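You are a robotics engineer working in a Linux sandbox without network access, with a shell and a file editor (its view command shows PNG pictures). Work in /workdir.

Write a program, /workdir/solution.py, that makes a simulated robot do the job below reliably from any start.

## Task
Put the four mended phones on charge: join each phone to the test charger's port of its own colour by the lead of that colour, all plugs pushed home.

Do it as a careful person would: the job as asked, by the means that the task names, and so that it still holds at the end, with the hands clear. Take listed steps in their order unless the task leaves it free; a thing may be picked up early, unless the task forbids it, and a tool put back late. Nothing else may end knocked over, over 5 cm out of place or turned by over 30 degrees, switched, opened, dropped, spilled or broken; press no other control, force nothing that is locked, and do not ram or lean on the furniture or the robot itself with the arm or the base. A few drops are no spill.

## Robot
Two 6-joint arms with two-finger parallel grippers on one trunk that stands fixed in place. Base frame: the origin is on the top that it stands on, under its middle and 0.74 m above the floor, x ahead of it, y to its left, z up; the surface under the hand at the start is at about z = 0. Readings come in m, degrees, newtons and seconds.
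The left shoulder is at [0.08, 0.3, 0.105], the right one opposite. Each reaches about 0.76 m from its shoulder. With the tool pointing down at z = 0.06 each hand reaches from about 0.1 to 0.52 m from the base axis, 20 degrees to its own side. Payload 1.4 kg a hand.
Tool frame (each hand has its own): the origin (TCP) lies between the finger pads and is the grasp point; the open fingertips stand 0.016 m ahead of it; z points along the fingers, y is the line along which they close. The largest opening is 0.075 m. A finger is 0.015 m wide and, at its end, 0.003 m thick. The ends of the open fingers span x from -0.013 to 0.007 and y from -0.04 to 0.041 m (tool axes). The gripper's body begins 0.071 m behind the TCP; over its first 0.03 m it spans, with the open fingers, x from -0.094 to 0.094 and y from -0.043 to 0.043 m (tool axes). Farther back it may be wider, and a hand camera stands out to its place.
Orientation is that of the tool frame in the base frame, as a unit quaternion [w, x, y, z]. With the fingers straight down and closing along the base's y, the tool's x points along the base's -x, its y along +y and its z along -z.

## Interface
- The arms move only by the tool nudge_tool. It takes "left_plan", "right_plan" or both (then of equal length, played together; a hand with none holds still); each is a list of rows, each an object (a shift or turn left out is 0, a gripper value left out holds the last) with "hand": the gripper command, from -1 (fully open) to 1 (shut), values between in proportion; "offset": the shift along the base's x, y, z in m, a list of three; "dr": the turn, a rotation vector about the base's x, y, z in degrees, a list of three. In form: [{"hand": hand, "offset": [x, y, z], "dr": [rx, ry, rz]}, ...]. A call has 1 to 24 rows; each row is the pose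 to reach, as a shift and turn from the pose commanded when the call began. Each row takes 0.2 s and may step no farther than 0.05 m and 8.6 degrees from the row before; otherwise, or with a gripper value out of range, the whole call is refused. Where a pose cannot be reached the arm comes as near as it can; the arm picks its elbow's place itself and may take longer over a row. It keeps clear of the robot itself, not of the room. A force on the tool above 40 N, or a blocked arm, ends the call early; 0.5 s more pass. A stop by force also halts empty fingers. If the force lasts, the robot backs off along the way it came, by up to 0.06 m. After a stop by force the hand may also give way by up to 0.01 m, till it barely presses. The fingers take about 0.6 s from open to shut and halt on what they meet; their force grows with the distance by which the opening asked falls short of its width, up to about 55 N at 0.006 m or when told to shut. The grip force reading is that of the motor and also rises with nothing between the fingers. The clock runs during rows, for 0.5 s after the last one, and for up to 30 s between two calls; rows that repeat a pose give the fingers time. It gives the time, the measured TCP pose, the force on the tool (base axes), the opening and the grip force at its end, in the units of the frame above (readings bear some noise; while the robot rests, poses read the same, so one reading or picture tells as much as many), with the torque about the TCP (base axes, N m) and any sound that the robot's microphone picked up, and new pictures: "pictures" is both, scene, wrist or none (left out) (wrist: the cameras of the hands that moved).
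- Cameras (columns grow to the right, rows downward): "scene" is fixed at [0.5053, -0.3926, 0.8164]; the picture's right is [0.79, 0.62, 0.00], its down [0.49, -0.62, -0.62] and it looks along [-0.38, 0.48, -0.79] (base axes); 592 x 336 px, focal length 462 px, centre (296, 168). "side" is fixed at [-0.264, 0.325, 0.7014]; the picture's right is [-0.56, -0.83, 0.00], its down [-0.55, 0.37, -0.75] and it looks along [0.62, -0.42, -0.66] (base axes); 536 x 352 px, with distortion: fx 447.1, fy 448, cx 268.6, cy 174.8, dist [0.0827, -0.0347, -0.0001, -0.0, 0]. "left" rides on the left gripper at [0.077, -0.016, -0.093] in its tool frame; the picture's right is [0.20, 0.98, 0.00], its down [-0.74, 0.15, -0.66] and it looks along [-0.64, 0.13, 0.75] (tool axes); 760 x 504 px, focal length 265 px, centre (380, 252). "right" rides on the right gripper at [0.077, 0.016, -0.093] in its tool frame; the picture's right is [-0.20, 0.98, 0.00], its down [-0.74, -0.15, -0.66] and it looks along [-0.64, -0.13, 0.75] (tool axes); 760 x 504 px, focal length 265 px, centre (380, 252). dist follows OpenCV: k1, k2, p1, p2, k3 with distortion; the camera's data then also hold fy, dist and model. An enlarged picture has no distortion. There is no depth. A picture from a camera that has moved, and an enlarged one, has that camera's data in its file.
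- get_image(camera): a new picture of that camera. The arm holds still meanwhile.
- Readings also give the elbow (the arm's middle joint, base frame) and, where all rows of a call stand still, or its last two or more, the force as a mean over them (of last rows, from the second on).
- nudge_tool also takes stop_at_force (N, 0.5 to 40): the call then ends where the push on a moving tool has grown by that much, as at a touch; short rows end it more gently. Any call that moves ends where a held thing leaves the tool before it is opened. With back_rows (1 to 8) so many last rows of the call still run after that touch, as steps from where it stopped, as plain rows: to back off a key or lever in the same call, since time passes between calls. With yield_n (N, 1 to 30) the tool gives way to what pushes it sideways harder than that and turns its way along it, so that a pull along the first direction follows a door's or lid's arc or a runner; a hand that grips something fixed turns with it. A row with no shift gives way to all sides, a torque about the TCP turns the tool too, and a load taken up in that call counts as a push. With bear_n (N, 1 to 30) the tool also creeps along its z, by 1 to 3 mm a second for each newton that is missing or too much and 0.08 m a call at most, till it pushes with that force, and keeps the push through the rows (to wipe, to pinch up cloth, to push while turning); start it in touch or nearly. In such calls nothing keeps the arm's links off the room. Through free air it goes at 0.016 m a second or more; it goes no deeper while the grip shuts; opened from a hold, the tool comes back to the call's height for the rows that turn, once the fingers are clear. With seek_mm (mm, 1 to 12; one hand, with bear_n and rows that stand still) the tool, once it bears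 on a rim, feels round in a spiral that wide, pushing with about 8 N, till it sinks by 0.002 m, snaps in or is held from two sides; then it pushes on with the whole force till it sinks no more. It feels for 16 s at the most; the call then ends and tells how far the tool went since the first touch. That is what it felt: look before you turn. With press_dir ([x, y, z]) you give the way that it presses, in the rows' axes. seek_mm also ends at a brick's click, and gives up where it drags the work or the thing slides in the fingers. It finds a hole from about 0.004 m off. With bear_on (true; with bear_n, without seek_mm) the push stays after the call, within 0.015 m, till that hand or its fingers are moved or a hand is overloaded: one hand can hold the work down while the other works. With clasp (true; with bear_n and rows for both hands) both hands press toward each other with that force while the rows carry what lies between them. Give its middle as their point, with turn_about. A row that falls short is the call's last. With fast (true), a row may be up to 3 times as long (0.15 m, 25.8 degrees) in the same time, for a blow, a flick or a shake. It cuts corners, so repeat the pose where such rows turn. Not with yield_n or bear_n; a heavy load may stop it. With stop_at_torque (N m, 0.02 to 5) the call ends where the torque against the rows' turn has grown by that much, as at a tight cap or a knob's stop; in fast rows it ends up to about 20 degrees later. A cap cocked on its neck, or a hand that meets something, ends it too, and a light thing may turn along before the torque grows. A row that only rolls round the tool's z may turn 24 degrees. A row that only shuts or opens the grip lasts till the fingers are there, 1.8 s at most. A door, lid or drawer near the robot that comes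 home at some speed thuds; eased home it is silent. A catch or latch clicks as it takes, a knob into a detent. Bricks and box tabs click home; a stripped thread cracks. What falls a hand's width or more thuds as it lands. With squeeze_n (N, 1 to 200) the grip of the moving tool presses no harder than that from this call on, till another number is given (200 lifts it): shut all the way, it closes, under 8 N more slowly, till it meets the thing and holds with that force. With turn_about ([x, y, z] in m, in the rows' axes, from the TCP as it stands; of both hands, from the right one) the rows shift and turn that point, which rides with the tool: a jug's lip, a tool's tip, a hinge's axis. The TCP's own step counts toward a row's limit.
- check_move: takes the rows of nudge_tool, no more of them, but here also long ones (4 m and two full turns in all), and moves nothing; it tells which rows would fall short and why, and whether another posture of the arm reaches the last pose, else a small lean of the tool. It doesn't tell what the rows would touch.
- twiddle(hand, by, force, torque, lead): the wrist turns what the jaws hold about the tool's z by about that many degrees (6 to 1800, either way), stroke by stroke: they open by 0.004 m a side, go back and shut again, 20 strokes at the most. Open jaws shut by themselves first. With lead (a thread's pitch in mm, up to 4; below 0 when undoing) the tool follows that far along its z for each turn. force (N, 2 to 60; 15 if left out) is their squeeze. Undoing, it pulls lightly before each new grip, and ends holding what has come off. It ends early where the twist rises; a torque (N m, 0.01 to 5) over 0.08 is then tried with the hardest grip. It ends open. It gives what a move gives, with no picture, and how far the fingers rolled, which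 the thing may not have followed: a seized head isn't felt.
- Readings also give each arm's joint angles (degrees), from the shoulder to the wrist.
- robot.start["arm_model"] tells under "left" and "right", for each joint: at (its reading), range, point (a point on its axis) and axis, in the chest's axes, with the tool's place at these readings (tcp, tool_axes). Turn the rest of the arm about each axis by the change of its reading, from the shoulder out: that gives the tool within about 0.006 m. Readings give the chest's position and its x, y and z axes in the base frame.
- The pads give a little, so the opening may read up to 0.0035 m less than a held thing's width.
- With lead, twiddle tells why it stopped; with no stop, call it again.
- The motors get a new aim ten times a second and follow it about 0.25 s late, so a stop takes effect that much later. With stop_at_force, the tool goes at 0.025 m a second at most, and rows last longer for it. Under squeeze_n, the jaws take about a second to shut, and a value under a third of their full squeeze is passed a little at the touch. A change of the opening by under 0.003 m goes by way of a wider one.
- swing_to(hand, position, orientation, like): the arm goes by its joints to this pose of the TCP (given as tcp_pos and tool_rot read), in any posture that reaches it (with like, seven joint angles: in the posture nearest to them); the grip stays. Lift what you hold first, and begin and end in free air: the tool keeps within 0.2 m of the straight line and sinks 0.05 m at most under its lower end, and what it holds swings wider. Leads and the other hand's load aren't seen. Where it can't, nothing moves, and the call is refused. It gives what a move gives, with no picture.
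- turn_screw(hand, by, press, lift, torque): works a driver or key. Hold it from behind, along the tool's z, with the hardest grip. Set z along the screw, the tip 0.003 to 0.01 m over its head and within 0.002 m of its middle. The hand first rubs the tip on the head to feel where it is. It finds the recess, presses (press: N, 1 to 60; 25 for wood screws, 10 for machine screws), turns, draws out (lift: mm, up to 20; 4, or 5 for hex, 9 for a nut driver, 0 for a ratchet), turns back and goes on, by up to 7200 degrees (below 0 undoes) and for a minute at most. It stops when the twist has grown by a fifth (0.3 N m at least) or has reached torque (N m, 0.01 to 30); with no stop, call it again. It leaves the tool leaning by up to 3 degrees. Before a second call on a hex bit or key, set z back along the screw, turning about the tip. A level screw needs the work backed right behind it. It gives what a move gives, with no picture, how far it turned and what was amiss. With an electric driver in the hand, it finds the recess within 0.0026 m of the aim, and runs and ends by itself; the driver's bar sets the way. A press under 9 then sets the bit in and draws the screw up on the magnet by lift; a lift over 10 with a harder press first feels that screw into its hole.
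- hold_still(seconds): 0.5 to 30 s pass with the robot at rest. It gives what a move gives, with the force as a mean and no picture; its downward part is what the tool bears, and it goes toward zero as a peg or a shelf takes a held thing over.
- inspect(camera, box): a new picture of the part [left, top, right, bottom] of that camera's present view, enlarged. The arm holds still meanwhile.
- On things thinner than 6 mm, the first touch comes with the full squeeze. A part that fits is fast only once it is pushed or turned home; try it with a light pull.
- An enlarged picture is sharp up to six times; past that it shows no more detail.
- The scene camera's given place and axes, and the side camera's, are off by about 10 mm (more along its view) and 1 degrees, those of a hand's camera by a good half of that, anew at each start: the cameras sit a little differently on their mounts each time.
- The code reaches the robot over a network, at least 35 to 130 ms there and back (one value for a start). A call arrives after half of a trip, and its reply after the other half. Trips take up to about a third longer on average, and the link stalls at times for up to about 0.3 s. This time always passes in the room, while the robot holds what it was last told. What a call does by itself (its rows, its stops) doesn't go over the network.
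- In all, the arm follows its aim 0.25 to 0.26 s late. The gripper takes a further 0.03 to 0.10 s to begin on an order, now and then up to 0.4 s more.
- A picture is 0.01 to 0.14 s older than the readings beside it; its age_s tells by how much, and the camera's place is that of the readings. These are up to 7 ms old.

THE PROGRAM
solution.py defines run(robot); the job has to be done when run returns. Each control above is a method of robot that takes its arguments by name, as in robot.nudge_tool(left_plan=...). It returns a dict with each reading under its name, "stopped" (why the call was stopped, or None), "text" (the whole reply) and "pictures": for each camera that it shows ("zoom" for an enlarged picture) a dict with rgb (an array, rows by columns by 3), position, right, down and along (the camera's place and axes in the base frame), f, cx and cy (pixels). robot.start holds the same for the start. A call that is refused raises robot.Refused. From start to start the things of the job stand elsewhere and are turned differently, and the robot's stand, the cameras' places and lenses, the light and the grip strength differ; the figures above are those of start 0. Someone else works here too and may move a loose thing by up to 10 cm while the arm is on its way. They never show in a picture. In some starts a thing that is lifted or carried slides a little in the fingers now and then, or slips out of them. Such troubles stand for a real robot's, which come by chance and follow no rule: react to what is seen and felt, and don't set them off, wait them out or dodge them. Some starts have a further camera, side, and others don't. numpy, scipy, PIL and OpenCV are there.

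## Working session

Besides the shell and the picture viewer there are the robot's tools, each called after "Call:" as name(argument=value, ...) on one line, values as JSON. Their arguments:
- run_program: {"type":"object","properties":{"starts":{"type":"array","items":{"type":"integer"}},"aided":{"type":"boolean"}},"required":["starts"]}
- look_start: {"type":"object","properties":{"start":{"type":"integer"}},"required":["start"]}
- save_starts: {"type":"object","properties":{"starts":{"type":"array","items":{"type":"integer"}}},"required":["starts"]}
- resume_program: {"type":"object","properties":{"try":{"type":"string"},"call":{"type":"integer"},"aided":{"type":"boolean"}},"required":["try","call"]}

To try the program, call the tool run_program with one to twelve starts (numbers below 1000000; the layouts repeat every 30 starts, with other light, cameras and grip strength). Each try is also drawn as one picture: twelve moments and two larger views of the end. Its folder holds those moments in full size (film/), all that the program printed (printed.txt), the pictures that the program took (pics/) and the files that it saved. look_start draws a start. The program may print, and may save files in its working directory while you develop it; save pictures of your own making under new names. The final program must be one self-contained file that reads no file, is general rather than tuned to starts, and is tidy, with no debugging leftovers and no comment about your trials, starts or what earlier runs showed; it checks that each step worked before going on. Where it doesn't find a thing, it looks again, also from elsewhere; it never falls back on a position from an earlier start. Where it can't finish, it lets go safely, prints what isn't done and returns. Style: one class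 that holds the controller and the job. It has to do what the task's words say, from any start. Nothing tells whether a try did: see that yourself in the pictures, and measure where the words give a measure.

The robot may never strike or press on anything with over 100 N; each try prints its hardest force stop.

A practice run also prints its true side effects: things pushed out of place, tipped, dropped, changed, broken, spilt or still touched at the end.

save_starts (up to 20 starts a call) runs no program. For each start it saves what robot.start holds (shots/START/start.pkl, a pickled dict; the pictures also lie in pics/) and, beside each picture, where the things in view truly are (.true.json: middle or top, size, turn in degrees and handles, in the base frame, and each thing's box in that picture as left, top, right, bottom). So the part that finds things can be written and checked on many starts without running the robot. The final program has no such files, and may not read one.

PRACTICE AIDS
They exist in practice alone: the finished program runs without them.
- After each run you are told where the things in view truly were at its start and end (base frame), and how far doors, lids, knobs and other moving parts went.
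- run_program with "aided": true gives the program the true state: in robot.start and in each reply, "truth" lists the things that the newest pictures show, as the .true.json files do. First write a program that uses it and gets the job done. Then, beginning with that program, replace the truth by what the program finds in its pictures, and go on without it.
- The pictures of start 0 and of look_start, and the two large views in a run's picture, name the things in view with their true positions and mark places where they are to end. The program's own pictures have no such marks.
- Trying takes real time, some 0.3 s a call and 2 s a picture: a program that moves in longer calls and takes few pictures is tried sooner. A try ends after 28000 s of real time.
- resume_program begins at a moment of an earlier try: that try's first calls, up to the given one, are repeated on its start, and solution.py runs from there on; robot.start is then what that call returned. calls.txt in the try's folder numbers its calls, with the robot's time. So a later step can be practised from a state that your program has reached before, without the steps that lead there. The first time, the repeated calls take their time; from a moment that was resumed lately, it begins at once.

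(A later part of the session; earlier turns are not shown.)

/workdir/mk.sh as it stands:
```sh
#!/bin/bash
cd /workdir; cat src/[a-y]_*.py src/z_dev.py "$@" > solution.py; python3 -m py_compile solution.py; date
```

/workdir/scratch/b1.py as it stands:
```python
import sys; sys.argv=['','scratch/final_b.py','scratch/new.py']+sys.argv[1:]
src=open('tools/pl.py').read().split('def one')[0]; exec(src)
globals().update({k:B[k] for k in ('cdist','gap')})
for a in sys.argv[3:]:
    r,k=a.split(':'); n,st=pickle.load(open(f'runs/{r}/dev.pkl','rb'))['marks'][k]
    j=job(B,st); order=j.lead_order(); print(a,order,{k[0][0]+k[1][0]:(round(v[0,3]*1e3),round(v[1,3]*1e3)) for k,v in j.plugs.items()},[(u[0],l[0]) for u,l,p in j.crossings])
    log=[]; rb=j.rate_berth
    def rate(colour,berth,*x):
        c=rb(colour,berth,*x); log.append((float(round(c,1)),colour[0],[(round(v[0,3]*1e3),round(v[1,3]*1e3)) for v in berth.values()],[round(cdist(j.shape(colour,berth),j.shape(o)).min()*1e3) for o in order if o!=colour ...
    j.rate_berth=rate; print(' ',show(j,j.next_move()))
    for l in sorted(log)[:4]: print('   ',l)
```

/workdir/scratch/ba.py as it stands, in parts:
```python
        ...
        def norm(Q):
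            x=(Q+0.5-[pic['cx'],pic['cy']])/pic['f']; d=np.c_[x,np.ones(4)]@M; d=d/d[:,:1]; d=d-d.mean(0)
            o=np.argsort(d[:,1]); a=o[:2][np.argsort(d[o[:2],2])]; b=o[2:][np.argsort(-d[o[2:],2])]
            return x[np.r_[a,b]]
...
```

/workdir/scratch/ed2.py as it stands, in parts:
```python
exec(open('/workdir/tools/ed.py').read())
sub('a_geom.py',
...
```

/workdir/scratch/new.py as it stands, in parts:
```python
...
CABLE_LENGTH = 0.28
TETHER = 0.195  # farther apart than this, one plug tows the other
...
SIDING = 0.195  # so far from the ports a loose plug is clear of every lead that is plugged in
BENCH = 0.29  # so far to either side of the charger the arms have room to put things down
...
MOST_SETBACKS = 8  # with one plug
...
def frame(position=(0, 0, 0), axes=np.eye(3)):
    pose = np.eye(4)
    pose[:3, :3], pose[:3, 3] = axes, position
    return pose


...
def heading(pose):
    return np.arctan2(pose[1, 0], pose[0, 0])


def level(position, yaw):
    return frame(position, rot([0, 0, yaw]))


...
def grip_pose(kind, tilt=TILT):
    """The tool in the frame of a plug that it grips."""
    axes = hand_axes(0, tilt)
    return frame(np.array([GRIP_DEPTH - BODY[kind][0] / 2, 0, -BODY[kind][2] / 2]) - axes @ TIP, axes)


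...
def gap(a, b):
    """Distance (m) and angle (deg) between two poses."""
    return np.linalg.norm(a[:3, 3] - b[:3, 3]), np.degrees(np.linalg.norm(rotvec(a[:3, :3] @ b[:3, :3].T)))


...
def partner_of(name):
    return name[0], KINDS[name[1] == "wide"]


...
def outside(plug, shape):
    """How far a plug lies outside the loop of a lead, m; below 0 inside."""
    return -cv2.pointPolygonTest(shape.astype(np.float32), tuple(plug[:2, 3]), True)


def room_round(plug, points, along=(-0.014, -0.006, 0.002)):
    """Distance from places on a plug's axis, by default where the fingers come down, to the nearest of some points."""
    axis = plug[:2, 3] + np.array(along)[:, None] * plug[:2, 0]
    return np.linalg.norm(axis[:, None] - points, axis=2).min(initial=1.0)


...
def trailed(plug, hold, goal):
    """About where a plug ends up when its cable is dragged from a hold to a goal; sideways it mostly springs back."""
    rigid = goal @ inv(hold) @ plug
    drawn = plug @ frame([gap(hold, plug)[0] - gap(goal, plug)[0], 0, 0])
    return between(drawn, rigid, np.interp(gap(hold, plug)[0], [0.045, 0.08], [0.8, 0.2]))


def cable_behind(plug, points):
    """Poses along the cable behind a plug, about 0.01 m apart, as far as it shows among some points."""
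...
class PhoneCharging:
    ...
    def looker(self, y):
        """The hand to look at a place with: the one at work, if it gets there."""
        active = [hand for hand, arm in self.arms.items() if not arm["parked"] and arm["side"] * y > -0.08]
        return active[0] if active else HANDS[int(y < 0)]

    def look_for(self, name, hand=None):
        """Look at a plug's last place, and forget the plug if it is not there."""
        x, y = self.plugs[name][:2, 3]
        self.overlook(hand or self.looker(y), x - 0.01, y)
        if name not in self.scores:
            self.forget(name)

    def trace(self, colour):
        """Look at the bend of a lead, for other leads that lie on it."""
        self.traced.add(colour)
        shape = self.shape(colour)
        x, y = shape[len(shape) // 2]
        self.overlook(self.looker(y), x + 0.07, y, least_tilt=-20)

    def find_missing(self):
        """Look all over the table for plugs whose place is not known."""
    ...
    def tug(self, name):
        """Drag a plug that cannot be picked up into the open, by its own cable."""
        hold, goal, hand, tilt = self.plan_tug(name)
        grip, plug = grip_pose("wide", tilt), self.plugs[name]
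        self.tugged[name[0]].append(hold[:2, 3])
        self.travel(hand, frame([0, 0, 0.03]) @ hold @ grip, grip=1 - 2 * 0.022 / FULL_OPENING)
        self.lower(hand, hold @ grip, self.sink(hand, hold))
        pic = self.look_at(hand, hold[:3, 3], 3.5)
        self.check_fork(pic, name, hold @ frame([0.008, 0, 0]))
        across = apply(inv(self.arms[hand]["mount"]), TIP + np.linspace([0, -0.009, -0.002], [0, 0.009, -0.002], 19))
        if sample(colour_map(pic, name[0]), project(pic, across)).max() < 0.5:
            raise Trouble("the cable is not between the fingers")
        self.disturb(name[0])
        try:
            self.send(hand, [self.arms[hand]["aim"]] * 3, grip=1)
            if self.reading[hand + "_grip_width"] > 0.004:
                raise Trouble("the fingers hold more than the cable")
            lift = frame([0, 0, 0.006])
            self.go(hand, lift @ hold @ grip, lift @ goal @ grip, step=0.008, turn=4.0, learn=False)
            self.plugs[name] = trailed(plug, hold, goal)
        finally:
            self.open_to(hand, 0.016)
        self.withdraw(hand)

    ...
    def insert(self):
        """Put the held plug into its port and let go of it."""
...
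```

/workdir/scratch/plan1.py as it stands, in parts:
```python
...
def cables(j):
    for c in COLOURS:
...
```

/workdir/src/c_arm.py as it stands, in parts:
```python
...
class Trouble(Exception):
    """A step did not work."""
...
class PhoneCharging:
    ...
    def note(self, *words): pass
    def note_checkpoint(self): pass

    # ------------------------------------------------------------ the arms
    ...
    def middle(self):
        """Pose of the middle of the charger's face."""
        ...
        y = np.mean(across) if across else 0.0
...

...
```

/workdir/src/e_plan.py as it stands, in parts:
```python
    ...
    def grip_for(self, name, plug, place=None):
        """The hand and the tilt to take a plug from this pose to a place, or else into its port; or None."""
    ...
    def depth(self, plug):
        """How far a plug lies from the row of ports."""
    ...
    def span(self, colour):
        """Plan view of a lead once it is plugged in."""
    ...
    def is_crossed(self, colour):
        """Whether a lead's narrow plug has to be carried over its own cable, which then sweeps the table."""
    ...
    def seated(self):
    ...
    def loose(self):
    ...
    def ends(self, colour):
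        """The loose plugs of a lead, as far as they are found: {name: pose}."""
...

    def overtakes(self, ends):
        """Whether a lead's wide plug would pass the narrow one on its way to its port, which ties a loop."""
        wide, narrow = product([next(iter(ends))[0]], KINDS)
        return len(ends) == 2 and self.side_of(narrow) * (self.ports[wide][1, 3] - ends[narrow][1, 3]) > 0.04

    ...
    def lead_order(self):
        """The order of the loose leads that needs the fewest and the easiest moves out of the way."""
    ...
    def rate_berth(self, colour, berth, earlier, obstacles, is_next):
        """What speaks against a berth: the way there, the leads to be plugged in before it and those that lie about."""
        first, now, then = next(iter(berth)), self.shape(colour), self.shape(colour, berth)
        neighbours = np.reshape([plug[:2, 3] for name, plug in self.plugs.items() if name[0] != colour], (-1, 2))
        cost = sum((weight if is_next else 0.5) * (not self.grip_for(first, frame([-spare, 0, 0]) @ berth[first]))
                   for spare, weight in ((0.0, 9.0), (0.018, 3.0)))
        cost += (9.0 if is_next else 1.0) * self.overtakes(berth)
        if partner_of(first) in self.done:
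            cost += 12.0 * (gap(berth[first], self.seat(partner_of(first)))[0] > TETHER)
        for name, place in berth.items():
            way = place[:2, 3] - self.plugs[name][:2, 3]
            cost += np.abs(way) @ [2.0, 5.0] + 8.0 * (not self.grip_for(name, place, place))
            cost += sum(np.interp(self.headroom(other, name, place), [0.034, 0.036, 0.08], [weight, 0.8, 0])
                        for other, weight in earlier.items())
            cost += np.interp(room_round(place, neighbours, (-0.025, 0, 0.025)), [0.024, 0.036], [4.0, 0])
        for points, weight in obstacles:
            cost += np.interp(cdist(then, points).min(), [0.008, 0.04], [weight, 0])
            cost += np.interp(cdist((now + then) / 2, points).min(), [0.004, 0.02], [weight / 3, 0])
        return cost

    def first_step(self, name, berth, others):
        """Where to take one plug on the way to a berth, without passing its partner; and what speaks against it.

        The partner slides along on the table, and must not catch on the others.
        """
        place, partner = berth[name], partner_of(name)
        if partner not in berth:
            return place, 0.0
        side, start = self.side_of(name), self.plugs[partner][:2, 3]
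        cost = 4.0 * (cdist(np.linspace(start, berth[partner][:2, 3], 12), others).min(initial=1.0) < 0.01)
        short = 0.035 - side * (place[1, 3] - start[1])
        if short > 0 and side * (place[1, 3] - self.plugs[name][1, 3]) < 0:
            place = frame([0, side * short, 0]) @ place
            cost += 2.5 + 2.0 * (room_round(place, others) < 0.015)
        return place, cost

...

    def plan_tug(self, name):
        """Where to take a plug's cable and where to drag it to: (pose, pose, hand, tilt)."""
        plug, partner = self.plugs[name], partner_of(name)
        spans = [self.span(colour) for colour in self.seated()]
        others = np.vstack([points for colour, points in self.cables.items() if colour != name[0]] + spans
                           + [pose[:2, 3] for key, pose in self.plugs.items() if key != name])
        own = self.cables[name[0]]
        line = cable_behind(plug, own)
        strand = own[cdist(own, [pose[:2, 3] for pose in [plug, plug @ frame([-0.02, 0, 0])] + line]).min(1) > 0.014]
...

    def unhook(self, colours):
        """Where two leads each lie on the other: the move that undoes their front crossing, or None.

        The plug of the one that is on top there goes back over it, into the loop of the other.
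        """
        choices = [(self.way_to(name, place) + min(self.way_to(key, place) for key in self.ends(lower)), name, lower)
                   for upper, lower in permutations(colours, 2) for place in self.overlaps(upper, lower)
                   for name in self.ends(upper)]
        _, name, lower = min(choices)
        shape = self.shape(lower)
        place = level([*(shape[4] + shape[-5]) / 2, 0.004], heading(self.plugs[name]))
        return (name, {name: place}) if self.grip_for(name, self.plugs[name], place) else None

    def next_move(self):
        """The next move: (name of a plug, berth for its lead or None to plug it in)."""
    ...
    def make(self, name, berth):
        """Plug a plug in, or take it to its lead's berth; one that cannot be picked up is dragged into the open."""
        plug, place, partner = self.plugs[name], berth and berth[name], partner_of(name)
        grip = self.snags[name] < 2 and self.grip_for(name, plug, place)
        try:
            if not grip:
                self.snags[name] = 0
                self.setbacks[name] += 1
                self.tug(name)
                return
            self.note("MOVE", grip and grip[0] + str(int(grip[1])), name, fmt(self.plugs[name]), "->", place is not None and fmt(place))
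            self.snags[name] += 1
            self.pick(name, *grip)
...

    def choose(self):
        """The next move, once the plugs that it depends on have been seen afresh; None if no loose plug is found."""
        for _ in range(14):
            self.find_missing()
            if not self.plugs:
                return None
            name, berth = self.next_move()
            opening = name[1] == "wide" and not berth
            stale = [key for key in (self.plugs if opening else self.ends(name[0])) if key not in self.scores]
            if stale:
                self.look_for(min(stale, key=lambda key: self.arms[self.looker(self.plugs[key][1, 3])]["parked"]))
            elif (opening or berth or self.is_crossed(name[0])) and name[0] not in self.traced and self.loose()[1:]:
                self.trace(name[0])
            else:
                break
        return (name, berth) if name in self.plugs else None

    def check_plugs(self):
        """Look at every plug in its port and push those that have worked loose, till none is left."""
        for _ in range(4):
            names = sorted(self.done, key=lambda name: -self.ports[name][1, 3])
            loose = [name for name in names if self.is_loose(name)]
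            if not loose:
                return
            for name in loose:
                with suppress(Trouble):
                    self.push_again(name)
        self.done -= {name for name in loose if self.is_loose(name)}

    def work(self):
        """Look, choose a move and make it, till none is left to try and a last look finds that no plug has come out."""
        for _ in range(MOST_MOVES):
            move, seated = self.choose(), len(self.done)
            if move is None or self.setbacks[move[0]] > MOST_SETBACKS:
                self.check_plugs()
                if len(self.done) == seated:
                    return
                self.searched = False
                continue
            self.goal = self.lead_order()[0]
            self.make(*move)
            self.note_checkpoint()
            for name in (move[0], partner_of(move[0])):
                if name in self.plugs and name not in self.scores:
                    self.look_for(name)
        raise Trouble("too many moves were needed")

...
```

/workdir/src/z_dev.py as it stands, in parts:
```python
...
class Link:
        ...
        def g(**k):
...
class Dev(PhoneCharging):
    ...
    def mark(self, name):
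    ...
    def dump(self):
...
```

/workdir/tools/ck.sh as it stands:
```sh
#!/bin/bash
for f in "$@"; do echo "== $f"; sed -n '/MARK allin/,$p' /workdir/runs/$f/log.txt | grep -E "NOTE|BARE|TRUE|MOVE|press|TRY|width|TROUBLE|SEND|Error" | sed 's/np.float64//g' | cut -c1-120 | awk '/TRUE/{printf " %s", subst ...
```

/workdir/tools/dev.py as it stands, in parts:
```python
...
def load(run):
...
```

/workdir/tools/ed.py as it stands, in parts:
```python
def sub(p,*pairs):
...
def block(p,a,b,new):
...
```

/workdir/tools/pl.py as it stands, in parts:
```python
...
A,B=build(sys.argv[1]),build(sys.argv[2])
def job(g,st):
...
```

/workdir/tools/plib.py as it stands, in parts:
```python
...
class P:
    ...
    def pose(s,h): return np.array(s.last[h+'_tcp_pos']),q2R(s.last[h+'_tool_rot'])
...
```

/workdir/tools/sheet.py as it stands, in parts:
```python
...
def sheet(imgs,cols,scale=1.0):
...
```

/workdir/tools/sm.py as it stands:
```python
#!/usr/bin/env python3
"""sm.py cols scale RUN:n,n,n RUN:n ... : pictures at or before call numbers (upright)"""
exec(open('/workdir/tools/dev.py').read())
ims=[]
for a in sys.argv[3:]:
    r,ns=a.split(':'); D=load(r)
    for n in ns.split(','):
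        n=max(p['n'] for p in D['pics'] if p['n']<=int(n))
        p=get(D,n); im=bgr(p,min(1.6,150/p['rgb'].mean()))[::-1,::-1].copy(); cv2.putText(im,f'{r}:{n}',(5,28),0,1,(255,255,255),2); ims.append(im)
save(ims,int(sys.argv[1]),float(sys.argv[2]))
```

View /workdir/scratch/a.png

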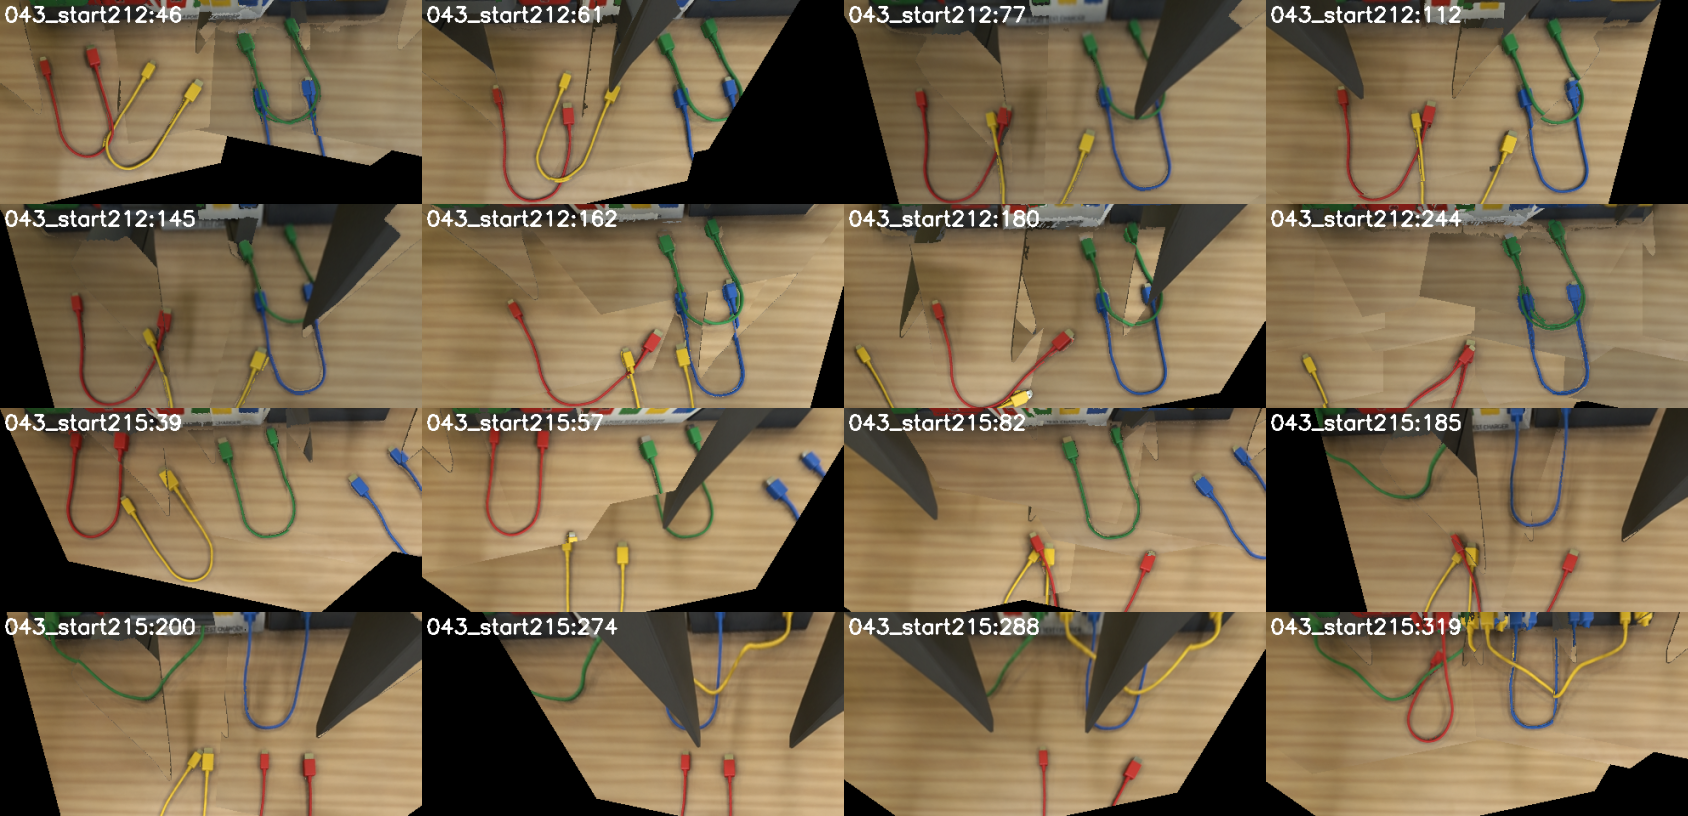

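```bash
cd /workdir && cat > scratch/tow.py <<'E'
import glob,re,pickle,numpy as np
rows=[]
for f in sorted(glob.glob('runs/0[2-4]*/log.txt')):
    r=f.split('/')[1]
    if r[:3] in('036','037','038','039','040') or r<'026': continue
    try: ports=pickle.load(open(f.replace('log.txt','dev.pkl'),'rb'))['state']['ports']
    except Exception: continue
    seen={};pend=None;done=set();L=open(f).read().split('\n')
    def vec(l): return [[float(x) for x in g.split()] for g in re.findall(r'\[([^\]|]*)\]',l.split(']',1)[1])]
    for i,l in enumerate(L):
        m=re.search(r"\('(\w+)', '(\w+)'\)",l)
        if not m: continue
        n=m.groups(); w=l.split()
        if w[1]=='sees':
            v=vec(l); seen[n]=(v[0][0],v[0][1],v[1][2])
        elif w[1]=='MOVE':
            v=vec(l); p=(v[0][0],v[0][1],v[1][2])
            if pend and pend[0]==n[0] and n[1]=='narrow' and (n[0],'wide') in done:
                c,w0,n0,dn=pend; P=ports[c,'wide'][:3,3]*1e3; s=1 if c in('red','yellow') else -1
                rel=lambda p:(P[0]-p[0],s*(p[1]-P[1]),s*p[2])
                bad=0
                for l2 in L[i:]:
                    if 'TRY' in l2: break
                    bad+='TROUBLE' in l2
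                rows.append((*rel(w0),*rel(n0),*rel(p),bad,c[0],r,dn)); pend=None
            if n[1]=='wide' and len(v)==2 and (n[0],'narrow') in seen: pend=(n[0],p,seen[n[0],'narrow'],''.join(sorted(c[0] for c,k in done if k=='narrow')))
        elif w[1]=='TRY' and 'True' in l: done.add(n)
pickle.dump(rows,open('scratch/tow.pkl','wb'))
A=np.array([r[:10] for r in rows]); print(len(A))
for lo,hi in((0,110),(110,165),(165,260)):
    for a,b in((-200,-40),(-40,0),(0,40),(40,70),(70,100),(100,130),(130,170),(170,400)):
        S=A[(A[:,0]>=lo)&(A[:,0]<hi)&(A[:,4]>=a)&(A[:,4]<b)]
        if len(S): print(f"wdepth {lo}-{hi} nside {a}..{b}: n={len(S)} depth",np.percentile(S[:,6],[0,50,100]).round(),'side',np.percentile(S[:,7],[0,50,100]).round(),'yaw',np.percentile(S[:,8],[0,50,100]).round(),'bad',(S[:,9]>0).sum())
for r in rows:
    if r[9]: print(np.round(r[:10]).astype(int).tolist(),*r[10:])
E
python3 scratch/tow.py | cut -c1-140
```

```text
265
wdepth 0-110 nside -40..0: n=1 depth [236. 236. 236.] side [-58. -58. -58.] yaw [135. 135. 135.] bad 1
wdepth 0-110 nside 0..40: n=4 depth [30. 37. 40.] side [32. 56. 69.] yaw [-27.  -0.   0.] bad 0
wdepth 0-110 nside 40..70: n=4 depth [36. 36. 37.] side [60. 60. 61.] yaw [0. 0. 0.] bad 0
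wdepth 0-110 nside 70..100: n=6 depth [35. 53. 92.] side [ 76.  95. 101.] yaw [18. 18. 36.] bad 0
wdepth 0-110 nside 100..130: n=22 depth [ 16.  63. 192.] side [ 93. 115. 164.] yaw [ 9. 27. 54.] bad 4
wdepth 0-110 nside 130..170: n=17 depth [ 20.  57. 204.] side [117. 127. 195.] yaw [ 9. 36. 90.] bad 1
wdepth 0-110 nside 170..400: n=38 depth [ 41.  74. 130.] side [125. 154. 227.] yaw [27. 45. 81.] bad 1
wdepth 110-165 nside -200..-40: n=1 depth [201. 201. 201.] side [-35. -35. -35.] yaw [126. 126. 126.] bad 0
wdepth 110-165 nside 0..40: n=3 depth [27. 29. 34.] side [33. 52. 62.] yaw [-18.  -9.   0.] bad 0
wdepth 110-165 nside 40..70: n=5 depth [41. 47. 60.] side [79. 80. 93.] yaw [ 9.  9. 18.] bad 0
wdepth 110-165 nside 70..100: n=5 depth [62. 64. 96.] side [100. 100. 111.] yaw [27. 27. 45.] bad 0
wdepth 110-165 nside 100..130: n=4 depth [ 94. 132. 181.] side [114. 130. 153.] yaw [54. 63. 81.] bad 0
wdepth 110-165 nside 130..170: n=24 depth [ 65. 152. 168.] side [132. 149. 170.] yaw [36. 81. 90.] bad 1
wdepth 110-165 nside 170..400: n=25 depth [ 98. 121. 183.] side [162. 169. 186.] yaw [63. 72. 90.] bad 0
wdepth 165-260 nside -200..-40: n=1 depth [56. 56. 56.] side [-30. -30. -30.] yaw [-63. -63. -63.] bad 1
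wdepth 165-260 nside -40..0: n=4 depth [ 45. 124. 169.] side [  2.  83. 115.] yaw [-45.  45.  81.] bad 1
wdepth 165-260 nside 0..40: n=5 depth [102. 129. 280.] side [ 70.  99. 110.] yaw [ 36.  63. 135.] bad 0
wdepth 165-260 nside 40..70: n=10 depth [ 47. 149. 180.] side [ 70.  93. 139.] yaw [ 9. 68. 81.] bad 1
wdepth 165-260 nside 70..100: n=14 depth [ 63. 156. 182.] side [ 95. 114. 138.] yaw [27. 72. 90.] bad 1
wdepth 165-260 nside 100..130: n=20 depth [ 24. 168. 186.] side [ 62. 122. 152.] yaw [-9. 81. 90.] bad 2
wdepth 165-260 nside 130..170: n=27 depth [ 96. 163. 228.] side [131. 149. 178.] yaw [  9.  81. 108.] bad 3
wdepth 165-260 nside 170..400: n=25 depth [123. 169. 212.] side [144. 163. 195.] yaw [ 72.  81. 108.] bad 2
[225, 107, -45, 179, 116, -54, 24, 62, -9, 3] y 026_start2 bg
[87, -139, 72, 182, -38, 81, 236, -58, 135, 3] r 026_start27 y
[172, 67, 27, 173, 133, 18, 154, 148, 72, 2] b 026_start3 gry
[219, 196, 0, 210, 257, -9, 180, 179, 81, 1] g 027_start40 ry
[199, 103, 0, 174, 164, -9, 149, 149, 72, 1] b 027_start47 gry
[44, 36, -18, 25, 106, -18, 31, 94, 9, 1] g 029_start65 
[63, 149, -27, 34, 216, -27, 56, 149, 45, 1] b 029_start71 g
[67, 48, 0, 70, 120, 0, 63, 117, 27, 1] y 029_start74 
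[51, 50, -27, 19, 113, -27, 16, 108, 9, 1] y 029_start75 
[91, 58, -18, 54, 158, 0, 46, 149, 36, 1] r 029_start75 y
[186, 64, 0, 212, 160, 9, 178, 166, 90, 2] b 030_start60 gy
[196, -20, 0, 205, 95, 18, 179, 113, 81, 1] g 033_start132 ry
[52, 52, -27, 19, 116, -27, 16, 164, 9, 1] y 033_start135 
[199, 46, 0, 222, 122, 0, 186, 133, 90, 1] g 033_start138 ry
[211, -176, 18, 216, -135, 0, 56, -30, -63, 6] r 035_start155 bgy
[198, 75, 27, 142, 170, 0, 123, 175, 81, 6] g 042_start190 ry
[200, 23, 0, 198, 42, -36, 54, 88, 18, 1] y 043_start215 bg
[211, -166, -27, 194, -36, 0, 45, 2, -45, 5] r 043_start215 bgy
[155, 50, 0, 189, 132, 9, 163, 139, 81, 3] g 043_start222 ry
```

```bash
cd /workdir && grep -n "PLAN\|costs\|MARK" runs/043_start212/log.txt | awk -F'|' '{split($2,a,"]"); if (a[1]>=56 && a[1]<=195) print}' | sed "s/np.float64//g; s/'//g; s/^[0-9]*://" | uniq -f1 | cut -c1-110 | tr '\n' ';' ; echo; python3 scratch/b1.py 043_start212:m7 2>&1 | cut -c1-200
```

```text
[90|57] MARK m1 57;[93|59] PLAN (green, blue, yellow, red) [yellow, red] [yellow, red];[93|59]   costs [((1.0), (yellow, wide)), ((5.5), (red, wide))];[98|61] PLAN (green, blue, yellow, red) [yellow, red] [yellow];[98|61]   costs [((1.6), (yellow, wide))];[125|73] MARK m2 73;[128|75] PLAN (green, blue, yellow, red) [yellow, red] [yellow];[128|75]   costs [((5.7), (yellow, narrow))];[131|77] PLAN (green, blue, yellow, red) [yellow, red] [yellow];[131|77]   costs [((5.7), (yellow, narrow))];[160|91] MARK m3 91;[165|94] PLAN (green, blue, yellow, red) [yellow, red] [yellow];[165|94]   costs [((6.4), (yellow, wide))];[169|96] PLAN (green, blue, yellow, red) [yellow, red] [yellow];[169|96]   costs [((6.6), (yellow, narrow))];[189|107] MARK m4 107;[194|110] PLAN (green, blue, yellow, red) [yellow, red] [yellow];[194|110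]   costs [((6.5), (yellow, wide))];[198|112] PLAN (green, blue, yellow, red) [yellow, red] [yellow];[198|112]   costs [((6.4), (yellow, wide))];[225|124] MARK m5 124;[231|128] PLAN (green, blue, yellow, red) [yellow, red] [yellow];[231|128]   costs [((7.7), (yellow, wide))];[236|130] PLAN (green, blue, yellow, red) [yellow, red] [yellow];[236|130]   costs [((7.7), (yellow, wide))];[259|141] MARK m6 141;[261|143] PLAN (green, blue, yellow, red) [yellow, red] [yellow];[261|143]   costs [((3.3), (yellow, narrow))];[265|145] PLAN (green, blue, yellow, red) [yellow, red] [yellow];[265|145]   costs [((3.3), (yellow, narrow))];[288|154] MARK m7 154;[290|156] PLAN (green, blue, yellow, red) [] [];[290|156]   costs [];[294|158] PLAN (green, blue, yellow, red) [] [];[294|158]   costs [];[297|160] PLAN (green, blue, yellow, red) [red, yellow] [yellow];[297|160]   costs [((12.5), (yellow, narrow))];[301|162] PLAN (green, blue, yellow, red) [red, yellow] [yellow];[301|162]   costs [((12.5), (yellow, narrow))];[326|174] MARK m8 174;[332|178] PLAN (green, blue, yellow, red) [red] [red];[332|178]   costs [((5.0), (red, narrow))];[336|180] PLAN (green, blue, yellow, red) [red] [red];[336|180]   costs [((5.9), (red, narrow))];[360|191] MARK m9 191;
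043_start212:m7 ('green', 'blue', 'yellow', 'red') {'gw': (392, -36), 'bn': (331, -127), 'rw': (287, 82), 'gn': (411, -100), 'yn': (202, 59), 'yw': (229, -53), 'rn': (312, 211), 'bw': (317, -53)} [('g
  Rn(312,211)>w(243,100) n(241,172)
    (0.5, 'r', [(242, 118), (240, 190)], [197, 182, 59])
    (0.5, 'r', [(242, 136), (240, 208)], [213, 199, 76])
    (0.5, 'r', [(243, 100), (241, 172)], [180, 164, 41])
    (0.6, 'r', [(222, 117), (220, 189)], [205, 186, 58])
```

```bash
cd /workdir && python3 - <<'E'
import glob,re
out=[];n=0
for f in sorted(glob.glob('runs/0[34]*/log.txt')):
    r=f.split('/')[1]; c=None
    for l in open(f):
        if ' costs ' in l:
            v=[float(x) for x in re.findall(r'\(([\d.]+)\)?, \(',l)]; c=min(v) if v else None
        if ' PLAN ' in l: plan=re.sub(r"[' ]|ellow|reen|lue|ed","",l.split('PLAN')[1]).strip()
        if ' MOVE ' in l and c is not None:
            n+=1
            if c>7.5: out.append(f"{r[:3]}/{r[9:]}@{l.split('|')[1].split(']')[0]}:{c}{plan}")
print(n,len(out)); print(' '.join(out)[:1500])
E
grep -n -A14 "def plan_tug" src/e_plan.py | head -16 >/dev/null; sed -n '/def find_missing/,/self.searched = True/p' src/d_job.py >/dev/null; python3 tools/sm.py 3 0.6 043_start215:319,321,327,334 043_start212:195,456
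```

```text
237 32
030/62@77:9.2(y,r,g,b)[g,b][g] 030/62@145:8.0(g,y,r,b)[b,g][g] 030/70@91:11.3(y,r,g,b)[g][g] 030/70@295:10.1(g,b)[b,g][g] 030/77@44:10.3(g,b,y,r)[y,r][r] 030/77@271:8.2(y,r)[r][r] 030/77@282:8.2(y,r)[r][r] 030/77@293:8.2(y,r)[r][r] 030/86@106:10.9(y,r,g,b)[g,y][y] 032/90@193:8.8(g,b)[b][b] 032/90@203:9.8(g,b)[b][b] 032/90@213:10.8(g,b)[b][b] 032/92@60:7.9(y,r,g,b)[g,b][g] 032/92@94:9.8(g,b,y,r)[y,r][y] 033/126@65:9.1(g,b,y,r)[y][y] 042/190@125:9.6(y,r,g,b)[g][g] 043/212@130:7.7(g,b,y,r)[y,r][y] 043/212@162:12.5(g,b,y,r)[r,y][y] 043/212@600:8.1(y,r)[y][y] 043/212@645:8.6(y,r)[y][y] 043/212@690:11.1(y,r)[y][y] 043/212@735:11.6(y,r)[y][y] 043/212@780:14.1(y,r)[y][y] 043/212@825:14.6(y,r)[y][y] 043/236@80:8.1(y,r,g,b)[g,y][y] 043/236@95:8.6(y,r,g,b)[g,y][y] 043/236@110:10.7(y,r,g,b)[g,y][y] 043/266@76:8.2(y,r,g,b)[g,y][y] 043/266@91:8.5(y,r,g,b)[g,y][y] 043/266@106:10.7(y,r,g,b)[g,y][y] 043/266@125:11.3(y,r,g,b)[g,y][y] 043/266@141:12.3(y,r,g,b)[g,y][y]
```

View /workdir/scratch/a.png

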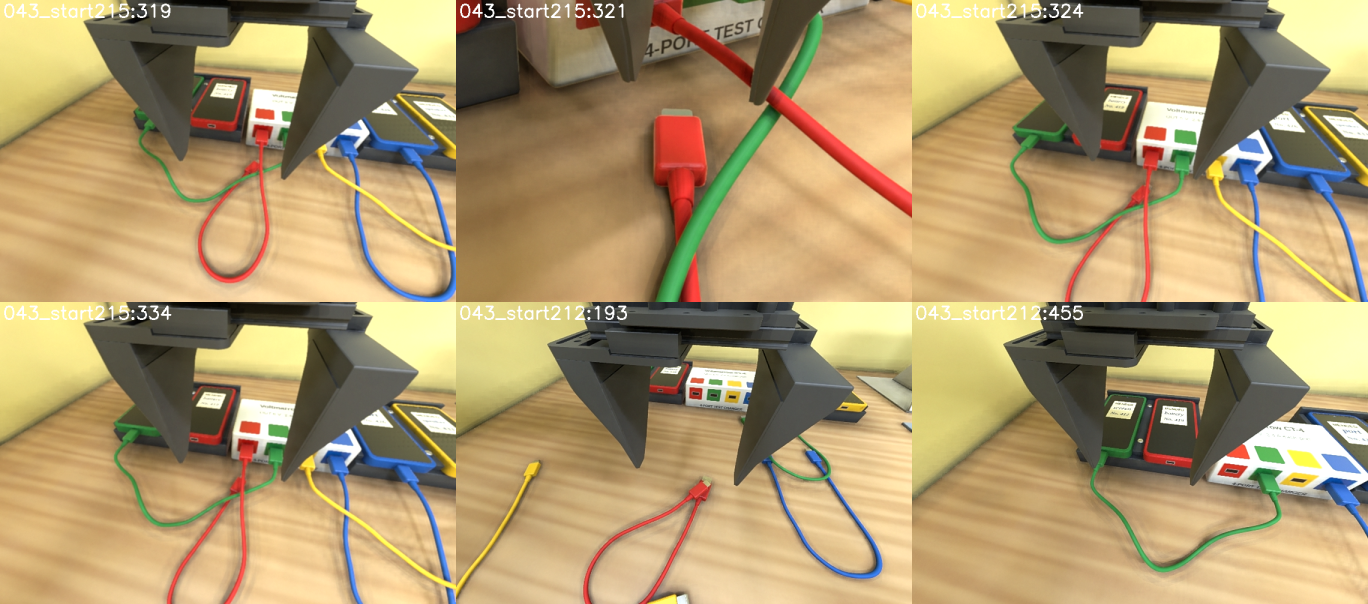

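```bash
cd /workdir && cp -r src scratch/old/src_043 && python3 - <<'E'
exec(open('tools/ed.py').read())
open('src/a_plan.py','a').write('''

def straight_parts(points):
    """Poses along the thin and straight parts of a cable that shows as some points."""
    poses = []
    for point in points[::3]:
        near = points[np.linalg.norm(points - point, axis=1) < 0.011]
        if len(near) > 10 and all(np.linalg.norm(pose[:2, 3] - point) > 0.012 for pose in poses):
            _, spread, axes = np.linalg.svd(near - near.mean(0))
            if spread[1] < 0.3 * spread[0]:
                poses.append(level([*near.mean(0), 0.004], np.arctan2(axes[0, 1], axes[0, 0])))
    return poses
''')
block('e_plan.py','    def plan_tug(self, name):','    def unhook(','''    def holds(self, name, others):
        """Where the fingers can take a plug's cable, the best places first: (cost, hold, pose of the plug).

        A plug may have been seen the wrong way round; one that is not found is taken to lie a little ahead of the hold.
        """
        own, partner, turns = self.cables[name[0]], partner_of(name), (np.eye(4), level([0, 0, 0], np.pi))
        if name in self.plugs:
            plug = self.plugs[name]
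            plug = plug @ turns[len(cable_behind(plug @ turns[1], own)) > 2 * len(cable_behind(plug, own)) + 2]
            pairs = [(hold @ turn, plug) for hold, turn in product(cable_behind(plug, own)[1:12], turns)]
        else:
            pairs = [(hold @ turn, hold @ turn @ frame([0.05, 0, 0]))
                     for hold, turn in product(straight_parts(own), turns)]
        found = []
        for hold, plug in pairs:
            beside = own[np.abs((own - hold[:2, 3]) @ hold[:2, 1]) > 0.009]
            room = room_round(hold, np.vstack([others, beside] + self.tugged[name[0]]))
            in_air = partner in self.done and name not in self.plugs and gap(hold, self.seat(partner))[0] < 0.11
            if not in_air and self.is_on_bench(hold) and self.grip_for(name, hold, hold):
                found.append((np.interp(room, [0.008, 0.016, 0.03], [12, 3, 0]) + 25 * gap(hold, plug)[0], hold, plug))
        return sorted(found, key=lambda hold: hold[0])

    def is_on_bench(self, pose):
        return self.depth(pose) > 0.04 and abs(pose[1, 3] - self.middle()[1, 3]) < BENCH

    def rate_tug(self, name, plug, hold, goal, others):
        """What speaks against dragging a cable from a hold to a goal: where its plug ends up, and the pull on a port."""
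        then, partner = trailed(plug, hold, goal), partner_of(name)
        cost = np.interp(room_round(then, others, np.arange(-0.04, 0.02, 0.01)), [0.015, 0.05], [6, 0])
        cost += 6.0 * any(outside(then, self.span(colour)) < 0 for colour in self.seated())
        cost += 15 * gap(hold, goal)[0] + np.interp(gap(plug, then)[0], [0.015, 0.035], [4, 0])
        cost += np.interp(self.depth(then), [0.03, 0.06, SIDING + 0.02, 0.35], [15, 0, 0, 8])
        cost += 2.0 * (not self.grip_for(name, then)) + 4.0 * (not self.grip_for(name, then, then))
        if partner in self.done:
            seat, slack = self.seat(partner), (CABLE_LENGTH - 0.025 - gap(hold, plug)[0]) * (name in self.plugs)
            strain = gap(goal, seat)[0] - max(slack, gap(hold, seat)[0] + 0.01)
            strain = max(strain, gap(then, seat)[0] - TETHER)
            cost += (strain > 0) * (15.0 + 500 * strain)
        return cost

    def plan_tug(self, name):
        """Where to take a plug's cable and where to drag it to: (pose of the plug, hold, goal, hand, tilt)."""
        others = np.vstack([points for colour, points in self.cables.items() if colour != name[0]]
                           + [self.span(colour) for colour in self.seated()]
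                           + [pose[:2, 3] for key, pose in self.plugs.items() if key != name])
        moves, steps = [], np.arange(-0.09, 0.1, 0.03)
        for cost, hold, plug in self.holds(name, others)[:5]:
            for x, y, share in product(steps, steps, (0, 0.4)):
                goal = level(hold[:3, 3] + [x, y, 0], heading(hold) - share * heading(plug))
                grip = np.hypot(x, y) > 0.035 and self.is_on_bench(goal) and self.grip_for(name, hold, goal)
                if grip:
                    moves.append((cost + self.rate_tug(name, plug, hold, goal, others), (plug, hold, goal, *grip)))
        if not moves:
            raise Trouble("the cable cannot be got at")
        self.note("  tugs", len(moves), round(min(move[0] for move in moves), 1))
        return min(moves, key=lambda move: move[0])[1]

''')
sub('d_job.py',
("""        hold, goal, hand, tilt = self.plan_tug(name)
        grip, plug = grip_pose("wide", tilt), self.plugs[name]
""","""        plug, hold, goal, hand, tilt = self.plan_tug(name)
        grip = grip_pose("wide", tilt)
"""),
("Drag a plug that cannot be picked up into the open, by its own cable.","Drag a plug that is not found or cannot be picked up into the open, by its own cable."))
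sub('e_plan.py',
("""    def overtakes(self, ends):""","""    def overtakes(self, ends, margin=0.0):"""),
("ends[narrow][1, 3]) > 0.04","ends[narrow][1, 3]) > -margin"),
("self.overtakes(berth)","self.overtakes(berth, 0.012)"),
("short = 0.035 - side","short = 0.048 - side"),
("""        plug, place, partner = self.plugs[name], berth and berth[name], partner_of(name)
        grip = self.snags[name] < 2 and self.grip_for(name, plug, place)
""","""        plug, place, partner = self.plugs.get(name), berth and berth[name], partner_of(name)
        grip = name in self.plugs and self.snags[name] < 2 and self.grip_for(name, plug, place)
"""),
("""            self.goal = self.lead_order()[0]
""","""            self.goal = next(iter(self.lead_order()), None)
            self.note_checkpoint("d")
"""))
block('e_plan.py','    def choose(self):','    def check_plugs(','''    def choose(self):
        """The next move, once the plugs that it depends on have been seen afresh; None if no loose plug is found."""
        for _ in range(14):
            self.find_missing()
            if not self.plugs:
                return None
            name, berth = self.next_move()
            opening = name[1] == "wide" and not berth
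            stale = [key for key in (self.plugs if opening else self.ends(name[0])) if key not in self.scores]
            if stale:
                self.look_for(min(stale, key=lambda key: self.arms[self.looker(self.plugs[key][1, 3])]["parked"]))
            elif (opening or berth or self.is_crossed(name[0])) and name[0] not in self.traced and self.loose()[1:]:
                self.trace(name[0])
            else:
                break
        return (name, berth) if name in self.plugs else None

    def rescue(self, move):
        """The move that drags a lost plug into view, if that is due before the given move; else that move.

        A loose partner gets its turn first, since moving it tows the lost plug along.
        """
        name, berth = move or (None, None)
        for lost in sorted(self.ports.keys() - self.done - self.plugs.keys()):
            waits = partner_of(lost) == name and (self.shifts[name] > 0 if berth else lost[1] == "wide")
            if (waits or partner_of(lost) not in self.plugs) and self.setbacks[lost] < MOST_SETBACKS / 2:
                return lost, None
        return move

''')
sub('e_plan.py',("move, seated = self.choose(), len(self.done)","move, seated = self.rescue(self.choose()), len(self.done)"))
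sub('z_dev.py',("""    def note_checkpoint(self):
        self.mark(f'm{len(self.marks)}'); self.dump()""","""    def note_checkpoint(self, tag='m'):
        self.mark(f'{tag}{self.robot.n}'); self.dump()"""))
s=open('src/c_arm.py').read(); open('src/c_arm.py','w').write('\n'+s)
E
grep -n 'self.note("MOVE", grip' src/e_plan.py; python3 fin.py scratch/new.py
cat > scratch/t1.py <<'E'
import sys,time; sys.argv=['','scratch/final_b.py','scratch/new.py']+sys.argv[1:]
exec(open('tools/pl.py').read().split('def one')[0]); import cv2
sys.path.insert(0,'tools'); from sheet import sheet
ims=[]
for a in sys.argv[3:]:
    r,n,nm=a.split(':'); M=pickle.load(open(f'runs/{r}/dev.pkl','rb'))['marks']; n,st=max([v for v in M.values() if v[0]<=int(n)],key=lambda v:v[0])
    name=([c for c in B['COLOURS'] if c[0]==nm[0]][0],'wide' if nm[1]=='w' else 'narrow')
    j=job(B,st); im=np.full((330,600,3),255,np.uint8); y0=j.middle()[1,3]; x0=j.row[0,3]
    px=lambda p:(int(300-(p[1]-y0)*1000),int((x0-p[0])*1000))
    if nm[2:]=='x': j.plugs.pop(name,None)
    for c,col in zip(B['COLOURS'],((0,0,220),(0,160,0),(0,200,230),(220,80,0))):
        for p in j.cables[c]: cv2.circle(im,px(p),1,col,-1)
    def ar(T,col): cv2.arrowedLine(im,px(T[:2,3]-.012*T[:2,0]),px(T[:2,3]+.012*T[:2,0]),col,2,tipLength=.4)
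    t=time.time()
    try:
        plug,hold,goal,*g=j.plan_tug(name); ar(plug,(0,0,0)); ar(hold,(200,0,200)); ar(goal,(255,160,255)); ar(B['trailed'](plug,hold,goal),(150,150,150)); cv2.line(im,px(hold[:2,3]),px(goal[:2,3]),(200,0,200))
    except Exception as e: g=repr(e)
    cv2.putText(im,f'{a} {g} {time.time()-t:.0f}s',(5,320),0,.55,(0,0,0)); ims.append(im)
cv2.imwrite('scratch/a.png',sheet(ims,3,0.9))
E
python3 scratch/t1.py 043_start215:321:rn 043_start215:336:rn 043_start215:336:rnx 043_start215:233:yn 043_start212:480:rnx 043_start212:141:yn 043_start222:278:gn 043_start222:297:gn 043_start266:286:gw
```

```text
307:            self.note("MOVE", grip and grip[0] + str(int(grip[1])), name, fmt(self.plugs[name]), "->", place is not None and fmt(place))
long 1651 121 """What speaks against dragging a cable from a hold to a goa
1833 lines
```

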